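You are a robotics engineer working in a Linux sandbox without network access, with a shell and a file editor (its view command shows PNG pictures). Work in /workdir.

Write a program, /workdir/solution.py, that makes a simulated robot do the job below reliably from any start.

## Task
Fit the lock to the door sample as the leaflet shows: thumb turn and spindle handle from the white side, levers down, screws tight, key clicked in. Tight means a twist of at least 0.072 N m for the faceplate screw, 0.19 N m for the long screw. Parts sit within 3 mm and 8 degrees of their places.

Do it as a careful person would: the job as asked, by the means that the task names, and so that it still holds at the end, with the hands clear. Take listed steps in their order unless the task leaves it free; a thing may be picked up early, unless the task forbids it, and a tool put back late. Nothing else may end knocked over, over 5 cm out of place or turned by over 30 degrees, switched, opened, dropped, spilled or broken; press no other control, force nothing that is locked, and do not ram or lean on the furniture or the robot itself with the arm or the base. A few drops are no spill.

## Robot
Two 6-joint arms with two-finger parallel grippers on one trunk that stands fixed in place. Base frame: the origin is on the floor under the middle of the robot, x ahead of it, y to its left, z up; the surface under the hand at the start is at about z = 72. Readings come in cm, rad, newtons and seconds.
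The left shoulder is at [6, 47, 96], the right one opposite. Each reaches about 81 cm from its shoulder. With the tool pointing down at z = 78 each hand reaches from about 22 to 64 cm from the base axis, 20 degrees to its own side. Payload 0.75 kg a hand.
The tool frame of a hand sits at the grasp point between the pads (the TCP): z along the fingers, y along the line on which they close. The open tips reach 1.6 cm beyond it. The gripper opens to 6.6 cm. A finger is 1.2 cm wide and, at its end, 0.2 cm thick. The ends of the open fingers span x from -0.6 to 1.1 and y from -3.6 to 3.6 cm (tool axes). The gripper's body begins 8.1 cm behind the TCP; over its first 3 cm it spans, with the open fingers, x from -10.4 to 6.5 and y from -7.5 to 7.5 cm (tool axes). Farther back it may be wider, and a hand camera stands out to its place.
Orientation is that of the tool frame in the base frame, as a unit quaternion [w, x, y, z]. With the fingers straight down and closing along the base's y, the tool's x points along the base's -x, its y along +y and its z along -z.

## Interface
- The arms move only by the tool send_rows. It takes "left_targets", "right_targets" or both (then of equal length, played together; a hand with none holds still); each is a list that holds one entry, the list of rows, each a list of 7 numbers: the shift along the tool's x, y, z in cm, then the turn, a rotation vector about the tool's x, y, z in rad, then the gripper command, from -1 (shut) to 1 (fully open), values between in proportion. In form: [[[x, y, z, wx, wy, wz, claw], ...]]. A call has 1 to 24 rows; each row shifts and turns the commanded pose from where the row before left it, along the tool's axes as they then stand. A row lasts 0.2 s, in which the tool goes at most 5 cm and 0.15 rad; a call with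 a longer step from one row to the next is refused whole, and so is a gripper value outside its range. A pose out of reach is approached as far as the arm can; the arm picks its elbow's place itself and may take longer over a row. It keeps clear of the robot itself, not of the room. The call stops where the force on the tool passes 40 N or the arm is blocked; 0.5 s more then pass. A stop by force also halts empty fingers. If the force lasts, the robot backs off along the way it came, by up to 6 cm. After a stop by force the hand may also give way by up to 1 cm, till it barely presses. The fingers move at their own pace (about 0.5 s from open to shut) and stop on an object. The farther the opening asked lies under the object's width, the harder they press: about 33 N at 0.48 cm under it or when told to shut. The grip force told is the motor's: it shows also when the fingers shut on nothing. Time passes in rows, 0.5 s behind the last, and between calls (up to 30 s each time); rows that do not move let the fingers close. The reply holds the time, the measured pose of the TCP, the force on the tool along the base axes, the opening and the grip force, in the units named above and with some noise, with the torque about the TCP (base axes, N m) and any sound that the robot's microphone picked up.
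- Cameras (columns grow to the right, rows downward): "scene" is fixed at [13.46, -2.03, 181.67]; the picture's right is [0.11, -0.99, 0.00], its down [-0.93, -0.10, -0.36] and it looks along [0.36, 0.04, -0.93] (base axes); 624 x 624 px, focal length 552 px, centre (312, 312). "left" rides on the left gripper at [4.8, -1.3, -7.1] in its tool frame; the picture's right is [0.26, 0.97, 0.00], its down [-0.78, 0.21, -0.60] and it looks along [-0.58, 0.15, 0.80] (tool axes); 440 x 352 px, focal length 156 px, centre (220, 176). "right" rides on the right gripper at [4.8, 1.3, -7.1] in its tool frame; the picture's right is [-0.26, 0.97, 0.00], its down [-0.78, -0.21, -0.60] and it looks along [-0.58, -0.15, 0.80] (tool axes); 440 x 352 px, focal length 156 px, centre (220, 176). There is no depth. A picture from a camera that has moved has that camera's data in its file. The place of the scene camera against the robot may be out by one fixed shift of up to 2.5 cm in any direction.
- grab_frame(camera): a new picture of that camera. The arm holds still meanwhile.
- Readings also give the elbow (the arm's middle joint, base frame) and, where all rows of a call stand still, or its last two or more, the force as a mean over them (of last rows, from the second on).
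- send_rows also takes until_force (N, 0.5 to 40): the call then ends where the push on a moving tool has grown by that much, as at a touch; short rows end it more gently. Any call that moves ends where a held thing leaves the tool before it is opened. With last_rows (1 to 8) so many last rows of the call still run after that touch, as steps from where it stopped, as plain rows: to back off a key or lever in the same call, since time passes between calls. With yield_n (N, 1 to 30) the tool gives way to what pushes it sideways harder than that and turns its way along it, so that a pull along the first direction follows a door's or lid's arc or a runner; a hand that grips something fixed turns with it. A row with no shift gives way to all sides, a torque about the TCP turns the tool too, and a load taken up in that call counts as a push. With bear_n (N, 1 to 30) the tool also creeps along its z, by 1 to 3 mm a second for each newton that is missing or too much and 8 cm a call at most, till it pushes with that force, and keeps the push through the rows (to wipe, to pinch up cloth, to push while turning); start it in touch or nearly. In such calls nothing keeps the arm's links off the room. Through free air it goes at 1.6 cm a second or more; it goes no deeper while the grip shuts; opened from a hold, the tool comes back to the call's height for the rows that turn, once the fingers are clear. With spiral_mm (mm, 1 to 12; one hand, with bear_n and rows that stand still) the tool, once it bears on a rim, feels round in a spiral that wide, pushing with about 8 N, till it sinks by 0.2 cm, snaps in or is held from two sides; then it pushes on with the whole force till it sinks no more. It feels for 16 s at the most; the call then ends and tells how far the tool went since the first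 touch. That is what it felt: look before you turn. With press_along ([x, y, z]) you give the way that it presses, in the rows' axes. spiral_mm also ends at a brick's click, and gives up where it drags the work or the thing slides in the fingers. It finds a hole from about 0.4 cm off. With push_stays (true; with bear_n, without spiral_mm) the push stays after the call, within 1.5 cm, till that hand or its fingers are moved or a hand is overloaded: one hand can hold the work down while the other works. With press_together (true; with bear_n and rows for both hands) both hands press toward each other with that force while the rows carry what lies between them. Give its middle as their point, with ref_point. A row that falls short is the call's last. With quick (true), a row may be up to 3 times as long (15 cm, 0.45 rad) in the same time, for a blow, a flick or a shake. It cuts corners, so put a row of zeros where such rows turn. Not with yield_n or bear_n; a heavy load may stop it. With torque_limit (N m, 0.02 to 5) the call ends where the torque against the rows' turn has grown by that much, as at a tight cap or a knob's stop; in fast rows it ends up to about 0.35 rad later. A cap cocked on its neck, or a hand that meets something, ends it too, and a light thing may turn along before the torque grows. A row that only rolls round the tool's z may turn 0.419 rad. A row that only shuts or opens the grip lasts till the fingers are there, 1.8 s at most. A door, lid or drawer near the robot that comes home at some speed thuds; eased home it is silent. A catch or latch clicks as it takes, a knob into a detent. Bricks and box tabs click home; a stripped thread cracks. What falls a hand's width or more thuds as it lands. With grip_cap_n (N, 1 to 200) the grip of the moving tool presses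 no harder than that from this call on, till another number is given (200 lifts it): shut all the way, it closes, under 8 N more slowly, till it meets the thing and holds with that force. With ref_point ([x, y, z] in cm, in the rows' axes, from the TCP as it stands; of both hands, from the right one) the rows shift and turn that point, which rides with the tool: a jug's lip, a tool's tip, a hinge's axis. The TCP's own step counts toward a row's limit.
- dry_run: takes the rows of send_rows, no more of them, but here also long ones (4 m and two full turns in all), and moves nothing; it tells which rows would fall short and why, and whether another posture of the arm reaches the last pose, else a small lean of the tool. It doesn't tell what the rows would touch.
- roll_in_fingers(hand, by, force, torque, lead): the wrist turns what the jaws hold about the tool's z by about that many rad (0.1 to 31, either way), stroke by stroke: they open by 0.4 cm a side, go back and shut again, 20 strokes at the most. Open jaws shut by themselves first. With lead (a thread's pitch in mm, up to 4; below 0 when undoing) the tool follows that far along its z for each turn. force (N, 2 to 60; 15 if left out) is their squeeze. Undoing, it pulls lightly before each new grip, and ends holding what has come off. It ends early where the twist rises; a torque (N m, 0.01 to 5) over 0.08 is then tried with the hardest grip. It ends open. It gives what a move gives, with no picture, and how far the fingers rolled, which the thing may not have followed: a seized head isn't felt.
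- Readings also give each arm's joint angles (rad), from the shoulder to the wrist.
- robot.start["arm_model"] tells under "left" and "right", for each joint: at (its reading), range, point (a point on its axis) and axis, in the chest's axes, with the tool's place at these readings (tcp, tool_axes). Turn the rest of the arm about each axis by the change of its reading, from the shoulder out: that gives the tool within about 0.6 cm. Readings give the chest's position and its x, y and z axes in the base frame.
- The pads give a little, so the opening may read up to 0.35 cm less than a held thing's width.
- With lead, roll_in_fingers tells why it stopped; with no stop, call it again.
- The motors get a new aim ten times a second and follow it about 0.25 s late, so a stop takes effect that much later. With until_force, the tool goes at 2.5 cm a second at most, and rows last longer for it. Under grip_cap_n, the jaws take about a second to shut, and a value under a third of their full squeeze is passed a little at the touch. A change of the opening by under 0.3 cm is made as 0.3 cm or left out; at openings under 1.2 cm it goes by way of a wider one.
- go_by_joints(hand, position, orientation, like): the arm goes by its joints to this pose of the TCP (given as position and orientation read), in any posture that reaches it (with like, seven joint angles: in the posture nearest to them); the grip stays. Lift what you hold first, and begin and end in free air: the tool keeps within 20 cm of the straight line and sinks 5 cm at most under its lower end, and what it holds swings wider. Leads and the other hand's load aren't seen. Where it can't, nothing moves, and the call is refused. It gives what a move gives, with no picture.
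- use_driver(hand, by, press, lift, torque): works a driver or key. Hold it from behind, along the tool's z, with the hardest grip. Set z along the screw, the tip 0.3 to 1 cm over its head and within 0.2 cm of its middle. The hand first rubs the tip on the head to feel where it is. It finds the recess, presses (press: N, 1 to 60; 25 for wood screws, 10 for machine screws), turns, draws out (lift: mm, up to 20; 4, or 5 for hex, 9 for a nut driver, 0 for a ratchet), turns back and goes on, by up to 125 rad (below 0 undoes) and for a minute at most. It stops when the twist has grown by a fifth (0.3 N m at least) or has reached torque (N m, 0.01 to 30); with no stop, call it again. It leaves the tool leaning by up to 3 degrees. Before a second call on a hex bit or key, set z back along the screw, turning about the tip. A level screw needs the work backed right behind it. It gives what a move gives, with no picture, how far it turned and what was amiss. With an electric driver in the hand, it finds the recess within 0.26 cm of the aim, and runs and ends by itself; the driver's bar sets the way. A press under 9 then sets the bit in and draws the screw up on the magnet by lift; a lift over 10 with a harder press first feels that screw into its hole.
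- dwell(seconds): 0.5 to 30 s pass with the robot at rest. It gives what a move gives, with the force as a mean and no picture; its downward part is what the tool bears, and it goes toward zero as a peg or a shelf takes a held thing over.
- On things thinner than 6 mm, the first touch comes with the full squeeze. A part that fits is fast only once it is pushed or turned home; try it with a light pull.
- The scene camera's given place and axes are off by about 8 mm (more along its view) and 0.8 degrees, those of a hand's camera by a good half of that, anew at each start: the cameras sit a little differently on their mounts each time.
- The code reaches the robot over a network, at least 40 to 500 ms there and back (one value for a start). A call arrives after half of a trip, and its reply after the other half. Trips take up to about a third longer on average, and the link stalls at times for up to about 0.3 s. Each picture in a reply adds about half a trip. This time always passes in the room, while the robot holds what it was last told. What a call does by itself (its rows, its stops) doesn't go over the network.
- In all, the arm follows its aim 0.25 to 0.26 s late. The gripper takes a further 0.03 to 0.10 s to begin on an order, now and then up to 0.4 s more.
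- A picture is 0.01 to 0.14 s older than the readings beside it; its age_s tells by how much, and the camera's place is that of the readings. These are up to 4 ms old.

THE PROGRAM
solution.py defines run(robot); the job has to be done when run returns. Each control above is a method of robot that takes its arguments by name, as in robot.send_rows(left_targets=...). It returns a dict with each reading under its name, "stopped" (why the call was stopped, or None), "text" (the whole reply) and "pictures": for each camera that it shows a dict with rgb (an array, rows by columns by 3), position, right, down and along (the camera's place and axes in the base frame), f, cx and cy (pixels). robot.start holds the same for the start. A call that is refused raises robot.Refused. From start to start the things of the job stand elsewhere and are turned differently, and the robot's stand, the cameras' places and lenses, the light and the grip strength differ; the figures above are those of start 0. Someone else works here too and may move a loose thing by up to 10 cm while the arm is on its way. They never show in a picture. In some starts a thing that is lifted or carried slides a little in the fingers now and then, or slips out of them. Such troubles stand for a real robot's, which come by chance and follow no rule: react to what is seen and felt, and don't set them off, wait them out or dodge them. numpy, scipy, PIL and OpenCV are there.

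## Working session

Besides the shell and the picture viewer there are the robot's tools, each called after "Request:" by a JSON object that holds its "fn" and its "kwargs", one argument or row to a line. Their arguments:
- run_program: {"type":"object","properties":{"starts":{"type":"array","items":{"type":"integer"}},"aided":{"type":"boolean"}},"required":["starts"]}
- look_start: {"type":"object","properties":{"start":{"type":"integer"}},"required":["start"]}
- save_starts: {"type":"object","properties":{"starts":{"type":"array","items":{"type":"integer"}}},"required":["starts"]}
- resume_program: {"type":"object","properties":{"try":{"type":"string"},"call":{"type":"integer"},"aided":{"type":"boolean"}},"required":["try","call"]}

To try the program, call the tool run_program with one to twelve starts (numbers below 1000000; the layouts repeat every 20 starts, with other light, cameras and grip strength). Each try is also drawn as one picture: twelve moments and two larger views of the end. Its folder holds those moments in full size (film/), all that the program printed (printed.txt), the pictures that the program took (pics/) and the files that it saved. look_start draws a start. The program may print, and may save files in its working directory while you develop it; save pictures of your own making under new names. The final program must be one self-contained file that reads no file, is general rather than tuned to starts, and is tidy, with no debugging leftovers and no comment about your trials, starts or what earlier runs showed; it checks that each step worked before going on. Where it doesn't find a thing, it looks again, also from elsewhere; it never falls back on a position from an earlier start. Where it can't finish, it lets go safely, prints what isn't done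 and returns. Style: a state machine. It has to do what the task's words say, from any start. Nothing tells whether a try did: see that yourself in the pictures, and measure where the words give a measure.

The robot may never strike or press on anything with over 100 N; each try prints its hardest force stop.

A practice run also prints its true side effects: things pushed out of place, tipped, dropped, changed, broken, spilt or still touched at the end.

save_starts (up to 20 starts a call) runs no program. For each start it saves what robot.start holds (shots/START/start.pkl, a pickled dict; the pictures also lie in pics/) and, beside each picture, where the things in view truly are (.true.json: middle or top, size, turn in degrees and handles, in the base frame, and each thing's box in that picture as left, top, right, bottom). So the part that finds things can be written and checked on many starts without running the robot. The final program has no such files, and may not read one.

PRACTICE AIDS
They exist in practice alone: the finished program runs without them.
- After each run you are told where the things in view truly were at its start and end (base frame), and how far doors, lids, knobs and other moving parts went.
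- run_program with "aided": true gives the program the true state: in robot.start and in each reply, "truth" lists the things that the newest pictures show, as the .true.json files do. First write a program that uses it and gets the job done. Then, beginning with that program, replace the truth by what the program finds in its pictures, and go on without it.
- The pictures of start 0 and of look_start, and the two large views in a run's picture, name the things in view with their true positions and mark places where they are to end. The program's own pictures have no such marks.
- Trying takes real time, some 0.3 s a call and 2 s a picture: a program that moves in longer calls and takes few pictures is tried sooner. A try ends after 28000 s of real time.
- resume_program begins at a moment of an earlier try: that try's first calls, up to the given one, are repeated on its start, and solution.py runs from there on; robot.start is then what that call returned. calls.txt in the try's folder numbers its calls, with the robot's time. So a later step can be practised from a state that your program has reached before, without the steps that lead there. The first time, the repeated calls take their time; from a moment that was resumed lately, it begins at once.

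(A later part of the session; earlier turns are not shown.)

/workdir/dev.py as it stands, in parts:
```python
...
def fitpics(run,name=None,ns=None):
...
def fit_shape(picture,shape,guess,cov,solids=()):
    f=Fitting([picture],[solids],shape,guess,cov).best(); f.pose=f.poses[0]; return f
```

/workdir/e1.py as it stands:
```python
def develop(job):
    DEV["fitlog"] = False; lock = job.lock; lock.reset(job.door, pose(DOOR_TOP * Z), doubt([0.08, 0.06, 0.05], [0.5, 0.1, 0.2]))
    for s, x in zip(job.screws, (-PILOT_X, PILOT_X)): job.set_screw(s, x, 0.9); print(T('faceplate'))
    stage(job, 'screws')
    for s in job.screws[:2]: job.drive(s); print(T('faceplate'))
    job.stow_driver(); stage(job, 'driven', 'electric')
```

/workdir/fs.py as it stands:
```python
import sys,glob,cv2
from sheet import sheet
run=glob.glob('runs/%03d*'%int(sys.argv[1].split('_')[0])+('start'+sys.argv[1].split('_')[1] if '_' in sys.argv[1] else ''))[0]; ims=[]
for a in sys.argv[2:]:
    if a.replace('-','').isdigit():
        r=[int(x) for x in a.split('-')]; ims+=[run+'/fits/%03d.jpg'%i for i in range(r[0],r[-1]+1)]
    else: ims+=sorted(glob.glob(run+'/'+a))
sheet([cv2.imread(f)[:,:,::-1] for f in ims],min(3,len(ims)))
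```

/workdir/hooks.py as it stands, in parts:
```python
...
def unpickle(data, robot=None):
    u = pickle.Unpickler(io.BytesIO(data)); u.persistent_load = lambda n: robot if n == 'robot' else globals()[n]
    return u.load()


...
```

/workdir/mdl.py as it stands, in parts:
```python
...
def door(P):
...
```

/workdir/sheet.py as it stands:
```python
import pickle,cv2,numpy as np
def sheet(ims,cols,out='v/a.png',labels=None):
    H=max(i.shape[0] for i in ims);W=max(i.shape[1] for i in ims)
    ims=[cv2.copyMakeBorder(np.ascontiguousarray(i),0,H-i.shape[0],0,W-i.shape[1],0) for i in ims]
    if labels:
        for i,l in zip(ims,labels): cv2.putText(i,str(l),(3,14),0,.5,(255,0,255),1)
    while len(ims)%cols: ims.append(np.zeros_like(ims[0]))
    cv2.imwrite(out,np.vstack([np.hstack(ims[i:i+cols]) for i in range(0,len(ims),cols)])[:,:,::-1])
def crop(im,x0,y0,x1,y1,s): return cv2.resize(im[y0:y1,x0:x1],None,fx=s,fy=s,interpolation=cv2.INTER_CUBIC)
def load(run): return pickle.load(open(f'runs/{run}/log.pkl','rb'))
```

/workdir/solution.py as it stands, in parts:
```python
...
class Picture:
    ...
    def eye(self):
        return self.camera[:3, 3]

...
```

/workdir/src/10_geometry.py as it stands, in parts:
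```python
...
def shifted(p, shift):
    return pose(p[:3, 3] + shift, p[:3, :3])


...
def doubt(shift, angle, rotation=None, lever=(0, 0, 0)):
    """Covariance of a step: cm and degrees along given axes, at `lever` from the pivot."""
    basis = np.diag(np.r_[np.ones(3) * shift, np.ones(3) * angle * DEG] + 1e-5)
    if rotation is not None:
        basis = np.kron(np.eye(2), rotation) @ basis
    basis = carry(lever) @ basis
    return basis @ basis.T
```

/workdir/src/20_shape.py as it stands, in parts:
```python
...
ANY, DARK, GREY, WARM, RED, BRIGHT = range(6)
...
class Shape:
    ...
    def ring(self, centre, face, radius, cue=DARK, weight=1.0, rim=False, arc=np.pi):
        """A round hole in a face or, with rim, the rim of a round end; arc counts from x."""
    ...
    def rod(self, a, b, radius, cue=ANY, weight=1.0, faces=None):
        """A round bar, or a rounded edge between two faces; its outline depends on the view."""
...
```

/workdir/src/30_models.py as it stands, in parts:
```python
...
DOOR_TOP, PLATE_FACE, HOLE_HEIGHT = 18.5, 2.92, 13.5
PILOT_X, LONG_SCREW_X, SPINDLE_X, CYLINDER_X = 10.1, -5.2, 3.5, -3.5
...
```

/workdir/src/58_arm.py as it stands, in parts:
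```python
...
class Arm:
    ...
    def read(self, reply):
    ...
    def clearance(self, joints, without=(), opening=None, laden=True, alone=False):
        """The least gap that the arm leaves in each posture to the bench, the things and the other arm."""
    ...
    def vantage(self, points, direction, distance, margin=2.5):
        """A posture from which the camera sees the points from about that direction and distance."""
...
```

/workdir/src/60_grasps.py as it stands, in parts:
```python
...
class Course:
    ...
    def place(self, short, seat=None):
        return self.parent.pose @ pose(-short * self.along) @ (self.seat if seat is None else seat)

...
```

Request:
{"fn": "resume_program", "kwargs": {
  "try": "044_start13",
  "call": 87,
  "aided": true
}}

```text
start 13: the program ran to its end; ended at 363 s after 105 calls; force stops 0; side effects: wj lock tools power is still touched; picture: runs/054_start13/film.png
truly, at the start (base frame, cm): mortise lock middle [55.0, 16.9, 77.5], turned -77.0 degrees; lock cylinder middle [58.9, 38.3, 74.5], turned 167.0 degrees; spindle handle middle [39.2, 31.4, 72.9], turned -8.0 degrees; socket handle middle [52.8, -22.2, 72.9], turned -16.0 degrees; door key middle [70.2, -19.8, 74.4], turned -86.0 degrees; faceplate screw middle [48.0, -34.1, 76.8], turned -104.0 degrees; faceplate screw middle [47.0, -38.0, 76.8], turned -104.0 degrees; long screw middle [46.1, -41.9, 75.4], turned -104.0 degrees; door sample middle [57.0, -5.0, 81.2], turned -90.0 degrees; screw stand middle [47.0, -38.0, 74.2], turned -104.0 degrees; electric cross screwdriver middle [64.8, -35.8, 87.9], turned -71.0 degrees; lock holder middle [55.0, 16.9, 74.0], turned -77.0 degrees
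truly, at the end (base frame, cm): mortise lock middle [53.0, -4.7, 87.7], turned -89.0 degrees; lock cylinder middle [58.9, 38.3, 74.5], turned 167.0 degrees; spindle handle middle [39.2, 31.4, 72.9], turned -8.0 degrees; door key middle [70.2, -19.8, 74.4], turned -86.0 degrees; faceplate screw middle [42.9, -4.8, 89.7], turned -132.0 degrees; long screw middle [46.1, -41.9, 75.4], turned -104.0 degrees; electric cross screwdriver middle [42.9, -4.9, 109.0], turned 12.0 degrees; way bar (green end pushed in: it drives in; red: o middle [43.0, -5.4, 103.9], slid to 0.5 (shut -0.5, open 0.5); electric cross screwdriver shaft middle [43.0, -5.0, 98.6], turned to -8724.6 degrees (shut 0.0, open 360.0); door sample middle [53.0, -4.6, 81.2], turned -89.0 degrees; lock holder middle [55.0, 16.9, 74.0], turned -76.0 degrees; key rest middle [70.2, -20.0, 73.0], turned -86.0 degrees; cylinder rest middle [58.6, 37.2, 73.0], turned -126.0 degrees; screw stand middle [47.0, -38.0, 74.2], turned -104.0 degrees
truly, parts that move: way bar (green end pushed in: it drives in; red: o slides from -5 (shut) to 5 (open) mm: 5 at the start, 5 to 5 on the way, 5 at the end; electric cross screwdriver shaft turns from 0 (shut) to 360 (open) degrees: -0 at the start, -8724.6 to -0 on the way, -8724.6 at the end
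 took r near screw w0.80 -14/30d q[ 0.6  0.6  2.3  1.  -0.9 -0.3]
 TROUBLE c101 the left arm finds no place to look from
== blind101  call 101  t=204.7  cpu 7
 enter [-0.02  0.   -0.14] [ 0.01 -0.01  0.34] -17/30d
 haul left 0.02
[([42.9, -4.8, 90.2], -109.0, 0), ([47.0, -38.0, 76.8], -104.0, 0)]
 took r far screw w0.80 76/30d q[-0.2  0.7  2.  -1.8 -1.1  0.5]
 enter [-0.04  0.03 -0.19] [-0.06 -0.03  0.55] 50/29d
 haul left -0.14
[([63.1, -4.4, 90.2], -129.0, 0)]
[]
== screws  call 145  t=285.2  cpu 18
 took r driver w4.34 28/10u q[0.  0.7 1.8 2.6 0.9 0.3]
  fit42 c162 rl near screw 0.39/65 [0.04 0.01 -0.04 | -0.1 -0.0 -0.0] chi 1.0 UNSEEN
  fit50 c165 rl near screw 0.44/61 [0.00 0.01 -0.06 | -0.1 -0.2 -0.0] chi 0.5 UNSEEN
 press 0.16@0(-1,-1) 0.14@4(-4,-2) 0.03@8(-3,-3) -0.15@12(0,3) -0.33@15(1,3) -0.34@15(-3,2) -0.34@15(-2,2) -0.34@15(-2,2) -0.34@15(-2,2) -0.34@15(-2,2) -0.34@15(-3,2) -0.34@15(-3,2)
  fit56 c192 rl near screw 0.40/60 [-0.01 0.00 -0.09 | 0.0 0.1 0.0] chi 0.5 UNSEEN
 TROUBLE c192 the near screw is not tight
Traceback (most recent call last):
  File "solution.py", line 1916, in run
  File "solution.py", line 2016, in develop
  File "solution.py", line 1769, in drive
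<run_path>.Trouble: the near screw is not tight
cpu 37
```

```bash
cd /workdir && grep -v "fit[0-9]" runs/032_start*/printed.txt | cut -c1-260 | tail -22; python3 fs.py 54 42-45 50-53 56-57; grep -c . runs/054_start13/calls.txt
```

```text
[ 0.17  0.28  0.95 -0.91  0.05 -0.96  0.27 -0.26  0.98 -0.   -0.17 13.81] [-0.02  0.67  1.89  2.47  0.9   0.37]
[0.66 0.33 1.66 1.73 0.82 1.19]
== driverover  call 147  t=256.1  cpu 2
True 4 [-0.07 0.05 0.05 | -0.2 -0.1 0.0]
True 5 [0.02 0.01 -0.05 | -0.0 -0.1 0.0]
== driveron  call 158  t=267.1  cpu 4
0 [-0.07 0.09 0.03 | 0.4 0.0 -0.0] [-0.3  0.8  2.3] [-0.03 -0.09 -0.12] [([41.9, 0.0, 90.2], -29.0, 0)] [[[41.9, 0.0, 91.2], -11.5]] 268.4
0 [-0.06 0.07 0.03 | 0.4 -0.0 -0.0] [ 4.1  4.8 -3.8] [ 0.19 -0.04 -0.04] [([41.9, 0.0, 90.2], -29.0, 0)] [[[41.9, 0.0, 91.2], -11.5]] 269.7
4 [-0.03 -0.04 -0.12 | 0.0 -0.3 0.0] [-5.7 -3.7  3.4] [ 0.2  -0.06 -0.09] [([41.9, 0.0, 90.2], -94.0, 0)] [[[41.9, 0.0, 91.1], -77.9]] 271.2
8 [-0.02 -0.07 -0.20 | -0.1 -0.4 0.0] [-3.5 -1.6  9.6] [-0.02 -0.03 -0.14] [([41.9, 0.0, 90.1], -108.0, 0)] [[[41.9, 0.0, 91.0], -452.2]] 272.3
12 [0.03 -0.24 -0.42 | -0.6 -0.7 0.0] [-4.1 -1.5 12.4] [ 0.25 -0.01 -0.19] [([41.9, 0.0, 89.9], 14.0, 0)] [[[41.9, 0.0, 90.8], -1411.0]] 273.6
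15 [0.03 -0.29 -0.65 | -0.8 -1.1 0.0] [-3.  -1.7 15.6] [0.31 0.06 0.  ] [([41.9, 0.0, 89.7], -79.0, 0)] [[[41.9, 0.0, 90.6], -2233.0]] 274.8
  [171] heard: click
15 [0.19 -0.33 -0.72 | -1.1 -1.8 0.1] [-4.4 -2.3 16.2] [ 0.34 -0.11 -0.18] [([41.9, 0.0, 89.7], -148.0, 0)] [[[41.9, 0.0, 90.6], -2311.2]] 276.4
15 [0.17 -0.35 -0.74 | -0.9 -1.4 0.0] [-3.2 -2.  18.1] [ 0.23 -0.13 -0.15] [([41.9, 0.0, 89.7], -149.0, 0)] [[[41.9, 0.0, 90.6], -2311.2]] 277.5
15 [0.21 -0.33 -0.74 | -0.7 -1.2 0.0] [-4.8 -2.2 16.8] [ 0.26 -0.04 -0.21] [([41.9, 0.0, 89.7], -148.0, 0)] [[[41.9, 0.0, 90.6], -2311.2]] 278.6
15 [0.24 -0.31 -0.76 | -0.9 -1.3 0.0] [-3.3 -2.1 16.3] [ 0.4  -0.1  -0.31] [([41.9, 0.0, 89.7], -148.0, 0)] [[[41.9, 0.0, 90.6], -2311.2]] 279.5
15 [0.25 -0.31 -0.75 | -0.6 -1.5 0.0] [-3.9 -2.7 17.8] [ 0.23 -0.16 -0.2 ] [([41.9, 0.0, 89.7], -147.0, 0)] [[[41.9, 0.0, 90.6], -2311.2]] 280.4
cpu 4
192
```

View /workdir/v/a.png

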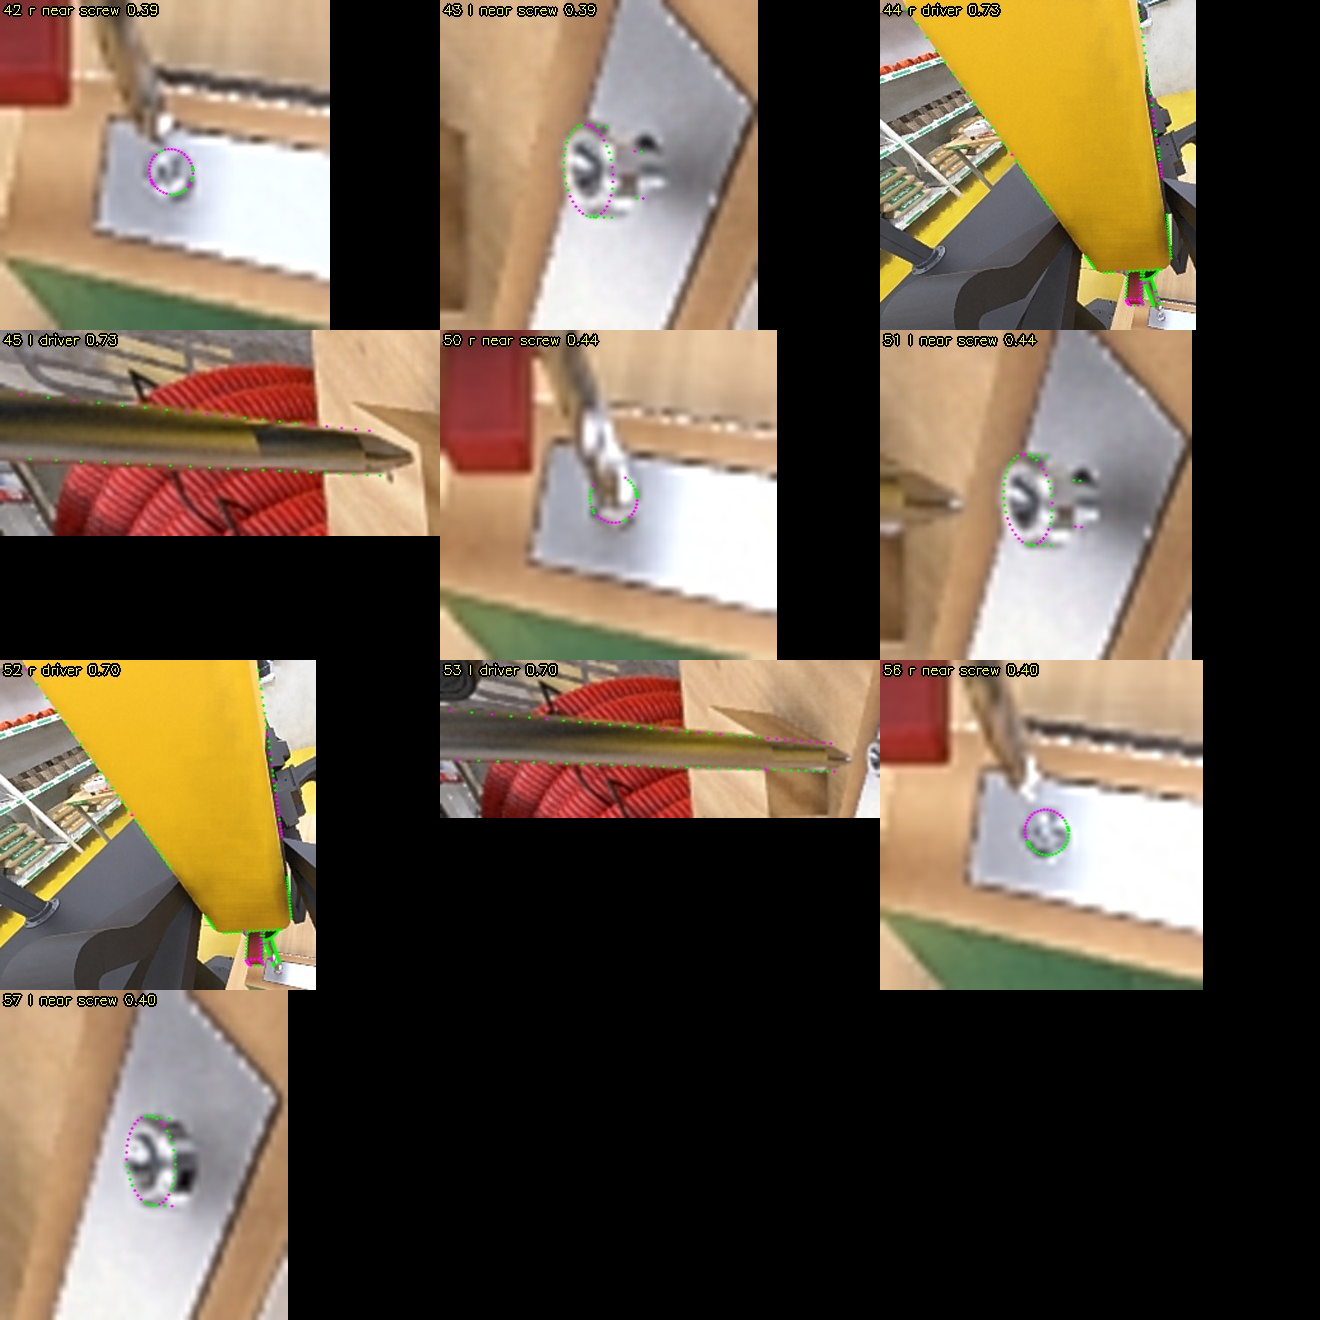

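```bash
cd /workdir && cat > ld.py <<'E'
import glob,sys
exec(''.join(open(f).read() for f in sorted(glob.glob('/workdir/src/*.py')))+open('/workdir/hooks.py').read(),globals())
def load_ck(p): return unpickle(open(p,'rb').read())['job']
E
python3 - <<'E'
exec(open('ld.py').read())
job=load_ck('runs/054_start13/ck_blind101.pkl'); s=job.screws[0]; eye=job.left
hole=place(job.door.pose,(-PILOT_X,0,DOOR_TOP)); pts=hole+np.outer((-2,0,0,2),X)
for d in (11,13,15):
  for m in (2.5,1.5):
    try: q=eye.vantage(pts,(.45,-.7,-.5),d,m); print(d,m,q,eye.clearance(q))
    except Trouble as e: print(d,m,e)
E
python3 - <<'E'
from dev import *
def sh(cue,rec):
    s = Shape(); s.STEP=.1; length=2.4
    s.ring((0, 0, 0), Z, 0.43, cue, 3); s.rod((0, 0, -0.35), (0, 0, 0), 0.43)
    s.rod((0, 0, 0.05 - length), (0, 0, -0.35), 0.23, cue, 2); s.ring((0, 0, -length), -Z, 0.21, cue, 1, rim=True)
    if rec: s.ring((0,0,0),Z,rec,DARK,2)
    return s
F=[f for f in fitpics(54) if 'screw' in f['name'] and f['name']!='screw stand']
print([f['n'] for f in F])
for cue,rec in ((GREY,0),(ANY,0),(ANY,.22)):
    print(np.array([fit_shape(f['pic'],sh(cue,rec),f['pose'],doubt(.03,.5),f['solids']).support for f in F]).round(2))
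    print(np.array([fit_shape(f['pic'],sh(cue,rec),shifted(f['pose'],[1.2,0,0]),doubt([.05,.05,.2],.5),f['solids']).support for f in F]).round(2))
E
```

```text
11 2.5 the left arm finds no place to look from
11 1.5 the left arm finds no place to look from
13 2.5 the left arm finds no place to look from
13 1.5 the left arm finds no place to look from
15 2.5 the left arm finds no place to look from
15 1.5 the left arm finds no place to look from
[1, 2, 3, 4, 7, 10, 12, 14, 15, 16, 17, 22, 23, 28, 29, 32, 33, 42, 43, 50, 51, 56, 57]
[0.78 0.8  0.76 0.87 0.88 0.84 0.53 0.8  0.74 0.78 0.53 0.64 0.7  0.64 0.49 0.51 0.54 0.28 0.46 0.34 0.49 0.34 0.43]
[0.15 0.24 0.27 0.38 0.52 0.5  0.2  0.25 0.18 0.31 0.07 0.17 0.29 0.17 0.41 0.18 0.23 0.   0.18 0.   0.18 0.01 0.17]
[0.8  0.88 0.76 0.89 0.92 0.9  0.66 0.83 0.78 0.71 0.76 0.84 0.7  0.81 0.57 0.66 0.66 0.65 0.72 0.72 0.69 0.71 0.67]
[0.4  0.39 0.38 0.55 0.66 0.66 0.33 0.46 0.35 0.51 0.15 0.4  0.44 0.38 0.52 0.21 0.36 0.01 0.28 0.02 0.27 0.04 0.21]
[0.81 0.88 0.76 0.89 0.92 0.9  0.66 0.82 0.78 0.71 0.76 0.84 0.7  0.81 0.53 0.66 0.7  0.64 0.75 0.68 0.73 0.57 0.64]
[0.37 0.39 0.38 0.55 0.66 0.66 0.33 0.46 0.35 0.51 0.15 0.4  0.44 0.38 0.46 0.21 0.3  0.01 0.25 0.01 0.24 0.03 0.22]
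```

```bash
cd /workdir && wc -l src/*.py hooks.py e0.py e1.py e2.py mk.py && cat src/10_geometry.py src/20_shape.py src/30_models.py
```

```text
    95 src/10_geometry.py
   149 src/20_shape.py
   177 src/30_models.py
   231 src/40_vision.py
   132 src/50_scene.py
    82 src/55_kinematics.py
   376 src/58_arm.py
   182 src/60_grasps.py
   189 src/70_job.py
   202 src/80_steps.py
   116 hooks.py
    78 e0.py
     6 e1.py
     2 e2.py
    11 mk.py
  2028 total
import cv2
import numpy as np
from scipy.sparse.csgraph import dijkstra
from scipy.spatial.distance import cdist
from scipy.spatial.transform import Rotation
from scipy.special import erfcx

# ----------------------------------------------------------------------------
# Geometry. Lengths are in cm, poses are 4 x 4 matrices.
# ----------------------------------------------------------------------------

X, Y, Z = np.eye(3)
DEG = np.pi / 180
BENCH = 72.0


def unit(v):
    v = np.asarray(v, float)
    return v / np.maximum(np.linalg.norm(v, axis=-1, keepdims=True), 1e-9)


def turn(vector):
    """The rotation matrix of a rotation vector."""
    return cv2.Rodrigues(np.array(vector, float))[0]


def turn_vector(matrix):
    return Rotation.from_matrix(matrix).as_rotvec()


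def pose(position=(0, 0, 0), rotation=None):
    result = np.eye(4)
    result[:3, 3] = position
    if rotation is not None:
        result[:3, :3] = rotation
    return result


def inverse(p):
    return pose(-p[:3, :3].T @ p[:3, 3], p[:3, :3].T)


def place(p, points):
    """Points carried by a pose, or by each of an array of poses."""
    shift = p[:3, 3] if p.ndim == 2 else p[..., None, :3, 3]
    return np.asarray(points, float) @ np.swapaxes(p[..., :3, :3], -1, -2) + shift


def axes(z, x):
    """The rotation whose z is along z and whose x is as near to x as that allows."""
    z = unit(z)
    x = unit(np.asarray(x, float) - z * np.dot(x, z))
    return np.column_stack([x, np.cross(z, x), z])


def nudged(p, step):
    """The pose shifted by step[:3] and turned about its own origin by step[3:]."""
    return pose(p[:3, 3] + step[:3], turn(step[3:]) @ p[:3, :3])


def shifted(p, shift):
    return pose(p[:3, 3] + shift, p[:3, :3])


def difference(a, b):
    """The step that takes pose b to pose a."""
    return np.r_[a[:3, 3] - b[:3, 3], turn_vector(a[:3, :3] @ b[:3, :3].T)]


def between(a, b, share):
    return nudged(a, share * difference(b, a))


def heading(p):
    return np.arctan2(p[1, 0], p[0, 0])


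def cross_matrix(v):
    return np.array([[0, -v[2], v[1]], [v[2], 0, -v[0]], [-v[1], v[0], 0]])


def carry(lever):
    """Maps a step at one point of a body to the step at the point `lever` away."""
    result = np.eye(6)
    result[:3, 3:] = -cross_matrix(lever)
    return result


def doubt(shift, angle, rotation=None, lever=(0, 0, 0)):
    """Covariance of a step: cm and degrees along given axes, at `lever` from the pivot."""
    basis = np.diag(np.r_[np.ones(3) * shift, np.ones(3) * angle * DEG] + 1e-5)
    if rotation is not None:
        basis = np.kron(np.eye(2), rotation) @ basis
    basis = carry(lever) @ basis
    return basis @ basis.T


# ----------------------------------------------------------------------------
# Shapes: the edges that a camera sees of a thing, and the solids that hide them.
# ----------------------------------------------------------------------------

# What changes across an edge, from inside to outside, in (light, red - blue, red - green).
ANY, DARK, GREY, WARM, RED, BRIGHT = range(6)
CUES = np.array([[0, 0, 0], [1, 0, 0], [0, 1, 0], [0, -1, 0], [0, 0, -1], [-1, 0, 0]], np.float32)


class Shape:
    STEP = 0.2
    LEAST = 0.5     # the share of its edges that a picture must show

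    def __init__(self):
        self.marks = np.zeros((0, 18))   # point, tangent, two face normals, outward, cue, weight, length
        self.rods = np.zeros((0, 16))    # centre, tangent, two face normals, radius, cue, weight, length
        self.solids = []                 # (pose, half sizes, is it round about its z)

    def mark(self, points, tangents, faces, outward, cue, weight, length):
        rows = np.zeros((len(points), 18))
        for i, part in enumerate((points, tangents, faces[0], faces[1], outward)):
            rows[:, 3 * i:3 * i + 3] = part
        rows[:, 15:] = cue, weight, length
        self.marks = np.vstack([self.marks, rows])

    def spaced(self, a, b):
        a, b = np.array(a, float), np.array(b, float)
        length = np.linalg.norm(b - a)
        count = max(2, int(length / self.STEP + 0.3))
        return a + (np.arange(count)[:, None] + 0.5) / count * (b - a), unit(b - a), length / count

    def edge(self, a, b, face, other, cue=ANY, weight=1.0):
        """A straight edge between two faces."""
        points, tangent, length = self.spaced(a, b)
        self.mark(points, tangent, (face, other), unit(np.add(face, other)), cue, weight, length)

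    def border(self, a, b, face, outward, cue=ANY, weight=1.0):
        """A straight border of a patch or hole that lies in a face."""
        points, tangent, length = self.spaced(a, b)
        self.mark(points, tangent, (face, face), outward, cue, weight, length)

    def outline(self, corners, face, cue=ANY, weight=1.0, closed=True):
        corners = np.array(corners, float)
        for a, b in list(zip(corners, np.roll(corners, -1, 0)))[:None if closed else -1]:
            outward = unit(np.cross(b - a, face))
            self.border(a, b, face, outward * np.sign(outward @ (a - corners.mean(0))), cue, weight)

    def ring(self, centre, face, radius, cue=DARK, weight=1.0, rim=False, arc=np.pi):
        """A round hole in a face or, with rim, the rim of a round end; arc counts from x."""
        frame = axes(face, X if abs(face[0]) < 0.9 else Y)
        count = max(12, int(2 * arc * radius / self.STEP * 1.5))
        angles = ((np.arange(count) + 0.5) / count * 2 - 1) * arc
        outward = np.outer(np.cos(angles), frame[:, 0]) + np.outer(np.sin(angles), frame[:, 1])
        self.mark(np.add(centre, radius * outward), np.cross(face, outward),
                  (face, outward if rim else face), unit(outward + face) if rim else outward,
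                  cue, weight, 2 * arc * radius / count)

    def box(self, low, high):
        low, high = np.minimum(low, high), np.maximum(low, high)
        self.solids.append((pose((low + high) / 2), (high - low) / 2, False))

    def block(self, low, high, cue=ANY, weight=1.0, without=(), rounding=0.0):
        """A box with its edges, but for those of the faces whose normals are in `without`."""
        low, high = np.minimum(low, high), np.maximum(low, high)
        self.box(low + 0.3 * rounding, high - 0.3 * rounding)
        low, high = low + rounding, high - rounding
        for along in range(3):
            i, j = (along + 1) % 3, (along + 2) % 3
            for si, sj in ((-1, -1), (-1, 1), (1, -1), (1, 1)):
                faces = si * np.eye(3)[i], sj * np.eye(3)[j]
                if any(face @ normal > 0.5 for face in faces for normal in without):
                    continue
                a = np.where(faces[0] + faces[1] > 0, high, low)
                b = np.where(np.eye(3)[along] > 0, high, a)
                if rounding:
                    self.rod(a, b, rounding, cue, weight, faces)
                else:
                    self.edge(a, b, *faces, cue, weight)

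    def rod(self, a, b, radius, cue=ANY, weight=1.0, faces=None):
        """A round bar, or a rounded edge between two faces; its outline depends on the view."""
        points, tangent, length = self.spaced(a, b)
        rows = np.zeros((len(points), 16))
        rows[:, :3], rows[:, 3:6], rows[:, 12:] = points, tangent, (radius, cue, weight, length)
        rows[:, 6:12] = np.ravel(faces) if faces else 0
        self.rods = np.vstack([self.rods, rows])
        if not faces:
            frame = axes(tangent, X if abs(tangent[0]) < 0.9 else Y)
            half = np.array([radius, radius, length * len(points) / 2])
            self.solids.append((pose(points.mean(0), frame), half, True))

    def joined(self, other, where):
        """This shape together with another that sits at a pose in it."""
        result, marks, rods = Shape(), other.marks.copy(), other.rods.copy()
        for rows, vectors in ((marks, 5), (rods, 4)):
            for i in range(vectors):
                rows[:, 3 * i:3 * i + 3] = rows[:, 3 * i:3 * i + 3] @ where[:3, :3].T
            rows[:, :3] += where[:3, 3]
        result.marks, result.rods = np.vstack([self.marks, marks]), np.vstack([self.rods, rods])
        result.solids = self.solids + other.solids_at(where)
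        return result

    def solids_at(self, where):
        return [(where @ frame, half, is_round) for frame, half, is_round in self.solids]

    def balls(self, where):
        """Small balls (x, y, z, radius) along the edges."""
        rows = np.vstack([np.column_stack([self.marks[:, :3], np.full(len(self.marks), 0.1)]), self.rods[:, [0, 1, 2, 12]]])
        rows = rows[np.unique(np.round(rows[:, :3] / 2.2), axis=0, return_index=True)[1]]
        return np.column_stack([place(where, rows[:, :3]), rows[:, 3]])

    def edges_from(self, eye):
        """Rows of point, tangent, outward, cue, weight, length; and which of them face the eye."""
        m, r = self.marks, self.rods
        view = unit(eye - m[:, :3])
        one, two = (view * m[:, 6:9]).sum(1), (view * m[:, 9:12]).sum(1)
        flat = (m[:, 6:9] == m[:, 9:12]).all(1)
        crease = ~flat & (np.minimum(one, two) > 0.05)
        rows = [np.column_stack([m[:, :6], m[:, 12:15], np.where(crease, ANY, m[:, 15]),
                                 m[:, 16] * np.where(crease, 0.4, 1.0), m[:, 17]])]
        facing = [np.maximum(one, two) > np.where(flat, 0.2, 0.03)]
        across = eye - r[:, :3]
        across -= r[:, 3:6] * (across * r[:, 3:6]).sum(1, keepdims=True)
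        lean = np.minimum(r[:, 12:13] / (np.linalg.norm(across, axis=1, keepdims=True) + 1e-9), 1.0)
        for side in (-1, 1):
            outward = lean * unit(across) + side * np.sqrt(1 - lean ** 2) * np.cross(r[:, 3:6], unit(across))
            rows.append(np.column_stack([r[:, :3] + r[:, 12:13] * outward, r[:, 3:6], outward, r[:, 13:]]))
            within = np.minimum((outward * r[:, 6:9]).sum(1), (outward * r[:, 9:12]).sum(1)) >= 0
            facing.append(within & (lean[:, 0] < 0.8))
        return np.vstack(rows), np.concatenate(facing)


def hidden(eye, points, solids, inset=0.02):
    """Which of the points lie behind one of the solids."""
    result = np.zeros(len(points), bool)
    for frame, half, is_round in solids:
        half = half - inset
        start = (eye - frame[:3, 3]) @ frame[:3, :3]
        ray = (points - eye) @ frame[:3, :3] + 1e-12
        first, last = (-half - start) / ray, (half - start) / ray
        enter, leave = np.minimum(first, last).max(1), np.maximum(first, last).min(1)
        if is_round:
            a, b = (ray[:, :2] ** 2).sum(1), ray[:, :2] @ start[:2]
            root = np.sqrt(np.maximum(b * b - a * (start[:2] @ start[:2] - half[0] ** 2), 0))
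            enter, leave = np.maximum(enter, (-b - root) / a), np.minimum(leave, (root - b) / a)
        result |= np.maximum(enter, 0) < np.minimum(leave, 1)
    return result


# ----------------------------------------------------------------------------
# The things of the job.
# ----------------------------------------------------------------------------

DOOR_TOP, PLATE_FACE, HOLE_HEIGHT = 18.5, 2.92, 13.5
PILOT_X, LONG_SCREW_X, SPINDLE_X, CYLINDER_X = 10.1, -5.2, 3.5, -3.5
NECK, BEND, LEVER, TUBE, SPINDLE = 4.65, 1.38, 10.85, 0.95, 7.6
FINGERTIP = np.array([0.35, 0, 1.1])


def door_shape(lock_in=False):
    """Origin under the middle of the base; y to the white side, x to the spindle's end."""
    s, floor = Shape(), DOOR_TOP - 0.3
    s.block((-14.5, -8.5, 0), (14.5, 8.5, 1.9), DARK, 0.5, without=[-Z])
    s.block((-13.52, -1.97, 1.9), (13.52, 1.97, floor), without=[Z])
    if not lock_in:
        s.outline([(-11.62, -1.2, DOOR_TOP), (11.62, -1.2, DOOR_TOP),
                   (11.62, 1.2, DOOR_TOP), (-11.62, 1.2, DOOR_TOP)], Z, ANY, 0.5)
        s.outline([(-7.66, -0.8, floor), (7.66, -0.8, floor), (7.66, 0.8, floor), (-7.66, 0.8, floor)], Z, DARK)
    for side in (-1, 1):
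        face = side * PLATE_FACE
        s.edge((-13.52, side * 1.97, DOOR_TOP), (13.52, side * 1.97, DOOR_TOP), Z, side * Y)
        s.edge((side * 13.52, -1.97, DOOR_TOP), (side * 13.52, 1.97, DOOR_TOP), Z, side * X)
        s.box((-13.52, side * 1.2, floor), (13.52, side * 1.97, DOOR_TOP))
        s.box((side * 11.62, -1.97, floor), (side * 13.52, 1.97, DOOR_TOP))
        s.box((-8.5, side * 1.97, 11.5), (7.5, face, 15.5))
        s.outline([(-8.5, face, 11.5), (7.5, face, 11.5), (7.5, face, 15.5), (-8.5, face, 15.5)], side * Y)
        s.ring((SPINDLE_X, face, HOLE_HEIGHT), side * Y, 0.7, DARK, 2)
        s.ring((CYLINDER_X, face, HOLE_HEIGHT), side * Y, 0.93, DARK, 2, arc=2.4)
        s.outline([(-4.2, face, 12.91), (-6.08, face, 12.91), (-6.08, face, 14.09), (-4.2, face, 14.09)],
                  side * Y, DARK, 2, closed=False)
        if not lock_in:
            s.ring((side * PILOT_X, 0, floor), Z, 0.25, DARK, 2)
    return s


def lock_shape():
    """Origin in the middle of the faceplate's top; x to the latch."""
    s = Shape()
    s.box((-11.5, -1.11, -0.3), (11.5, 1.11, 0))
    s.outline([(-11.5, -1.11, 0), (11.5, -1.11, 0), (11.5, 1.11, 0), (-11.5, 1.11, 0)], Z)
    s.ring((LONG_SCREW_X, 0, 0), Z, 0.28, DARK, 2)
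    s.block((-2.15, -0.4, 0), (1.38, 0.4, 1.97), WARM, 2)
    s.border((4.3, -0.28, 1), (7.25, -0.28, 1), Z, -Y, WARM)
    s.border((4.3, 0.28, 0), (7.25, 0.28, 0), Z, Y, WARM)
    s.box((4.3, -0.28, 0), (7.25, 0, 0.8))
    for side, x in ((-1, 4.3), (1, 7.25)):
        s.ring((side * PILOT_X, 0, 0), Z, 0.3, ANY, 2)
        s.border((x, 0.28, 0), (x, -0.28, 1), unit(Y + Z), side * X, WARM)
    s.block((-7.5, -0.65, -7.4), (7.5, 0.65, -0.3), without=[Z])
    return s


def cylinder_shape():
    """Origin on the barrel's axis beside the screw hole; y to the thumb turn, x away from the tail."""
    s = Shape()
    s.STEP = 0.12
    s.rod((0, -2.75, 0), (0, 3.0, 0), 0.79, WARM)
    s.ring((0, -3.1, 0), -Y, 0.76, WARM, rim=True, arc=2.5)
    s.block((-2.47, -2.75, -0.48), (-0.6, 3.0, 0.48), WARM, without=[X])
    s.box((-2.4, -3.1, -0.4), (0.6, 0, 0.4))
    s.ring((-1.73, 0, 0.48), Z, 0.35, DARK, 2)
    s.outline([(-0.5, -3.1, -0.14), (0.5, -3.1, -0.14), (0.5, -3.1, 0.14), (-0.5, -3.1, 0.14)], -Y, DARK, 2)
    s.border((-0.65, -2.75, 0.5), (-0.65, 3.0, 0.5), unit(Z - 0.5 * X), X, ANY, 0.7)
    s.rod((0, 3.0, 0), (0, 3.7, 0), 1.24, GREY, 0.5)
    s.ring((0, 3.0, 0), -Y, 1.24, GREY, 0.5, rim=True)
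    s.ring((0, 3.7, 0), Y, 1.24, GREY, 0.5, rim=True)
    s.block((-1.5, 3.72, -0.47), (1.5, 5.88, 0.47), GREY, 0.7, rounding=0.2)
    return s


def key_shape():
    """Origin at the shoulder; y along the blade, z across its flat."""
    s = Shape()
    s.STEP = 0.1
    s.block((-1.25, -2.9, -0.37), (1.25, -0.27, 0.37), RED, rounding=0.2)
    s.box((-0.44, -0.27, -0.11), (0.44, 2.6, 0.11))
    for z in (-0.11, 0.11):
        s.outline([(-0.44, 0.1, z), (-0.44, 2.6, z), (0.44, 2.6, z), (0.44, 0.1, z)], np.sign(z) * Z, GREY, 1.5, False)
    return s


def driver_shape():
    """Origin at the bit's tip; z up the body, x away from the end of the bar that stands out."""
    s = Shape()
    s.block((-2.1, -2.1, 11), (2.1, 2.1, 22), WARM, rounding=0.45)
    s.rod((0, 0, 8.6), (0, 0, 11), 1.3, DARK)
    s.ring((0, 0, 8.6), -Z, 1.3, DARK, rim=True)
    s.rod((0, 0, 0.5), (0, 0, 8.6), 0.3)
    for y in (-2.13, 2.13):
        s.outline([(-1.4, y, 11.5), (1.4, y, 11.5), (1.4, y, 19), (-1.4, y, 19)], np.sign(y) * Y, DARK)
    s.block((-3.3, -0.39, 9.8), (-1.3, 0.39, 10.6), RED, without=[X])
    return s


def screw_shape(length):
    """Origin on top of the head; z up."""
    s = Shape()
    s.STEP, s.length = 0.1, length
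    s.ring((0, 0, 0), Z, 0.43, GREY, 3)
    s.rod((0, 0, -0.35), (0, 0, 0), 0.43)
    s.rod((0, 0, 0.05 - length), (0, 0, -0.35), 0.23, GREY, 2)
    s.ring((0, 0, -length), -Z, 0.21, GREY, 1, rim=True)
    return s


def handle_shape(spindle):
    """Origin at the neck's free end; y along the neck to the bend, the lever along -z."""
    s = Shape()
    path = [(0, NECK + BEND * (np.sin(a) - 1), BEND * (np.cos(a) - 1)) for a in np.linspace(0, np.pi / 2, 4)]
    for a, b in zip([(0, 0, 0), *path], [*path, (0, NECK, -LEVER)]):
        s.rod(a, b, TUBE)
    s.ring((0, 0, 0), -Y, TUBE, ANY, 2, rim=True)
    s.ring((0, NECK, -LEVER), -Z, TUBE, ANY, 2, rim=True)
    if spindle:
        s.block((-0.35, -SPINDLE, -0.35), (0.35, 0, 0.35), without=[Y])
    return s


def block_shape(low, high, weight=0.3):
    s = Shape()
    s.block(low, high, ANY, weight, without=[-Z])
    return s


def rest_shape(plate, pedestal):
    """A plate on the bench with a pedestal 2 cm high; each is given by two corners."""
    s = block_shape((*plate[0], 0), (*plate[1], 0.5))
    s.box((*pedestal[0], 0.5), (*pedestal[1], 2))
    return s


def finger_shape(opening):
    """The edges of the fingers that their own camera sees, in the tool's frame."""
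    s = Shape()
    s.STEP = 0.1
    for side in (-1, 1):
        def inner(x, z):
            return np.array([x, side * (opening / 2 + 0.105 * (1.6 - z)), z])

        face = unit([0, -side, -0.105])
        s.border(inner(-0.1, 1.62), inner(0.81, 1.62), face, Z, DARK, 2)
        s.border(inner(-0.1, 1.62), inner(-2.56, -5), face, -X, DARK)
        s.border(inner(1.07, -4.27), inner(1.97, -5.22), face, -X, DARK)
        s.border(inner(0.8, -5.51), inner(1.7, -5.51), face, Z, DARK)
        s.border(inner(0.92, -3.5), inner(1.07, -4.27), face, -X, DARK)
        s.border((0.81, side * (opening / 2 + 0.39), 1.62), (1.59, side * (opening / 2 + 1.91), -2.08), X, side * Y, DARK)
        for x in (-1.2, 0.02, 1.23):
            s.ring(inner(x, -6.14), face, 0.1, DARK, 0.5)
    return s


def finger_hull(opening, side):
    corners = np.array([(0.8, 0, 1.6), (-0.2, 0, 1.6), (0.8, 0.35, 1.6), (2.9, 0.7, -5), (2.9, 2.3, -5), (-2.6, 0.7, -5),
                        (2.5, 0.7, -6.5), (2.5, 2.3, -6.5), (-3, 0.7, -6.9), (-3, 2.3, -6.9)])
    return (corners + Y * opening / 2) * [1, side, 1]


def hand_balls():
    """Balls that fill out the shut gripper: centres, their shifts for each cm of opening, and radii."""
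    finger = [((0.15, 0.6), 0.27, 1.35, 0.32), ((-0.1, 0.62), 0.55, 0.45, 0.47), ((-0.35, 0.7), 0.85, -0.7, 0.62),
              ((-0.75, 0.85), 1.2, -2.2, 0.82), ((-1.3, 0, 1.3), 1.4, -4, 0.95), ((-1.7, 1.5), 1.7, -6.2, 1.4)]
    fingers = [(x, side * y, z, r, side / 2) for xs, y, z, r in finger for x in xs for side in (-1, 1)]
    body = [(x, y, -9.7, 1.9, 0) for x in (-2.2, 0, 2.2) for y in (-6, -3, 0, 3, 6)]
    body += [(5, y, -8.3, 1.8, 0) for y in (-1.2, 1.2)] + [(-8.2, y, -10.3, 2.6, 0) for y in (-1.2, 1.2)]
    balls = np.array(fingers + body + [(-4, 0, -13, 2.5, 0), (0, 0, -14, 3.5, 0), (0, 0, -19, 4, 0)])
    return balls[:, :3], np.outer(balls[:, 4], Y), balls[:, 3]


HAND_CENTRES, HAND_SHIFTS, HAND_RADII = hand_balls()


def hands(tools, openings):
    """The centres of the gripper's balls at tool poses and openings."""
    return place(tools, HAND_CENTRES + np.multiply.outer(openings, HAND_SHIFTS))
```

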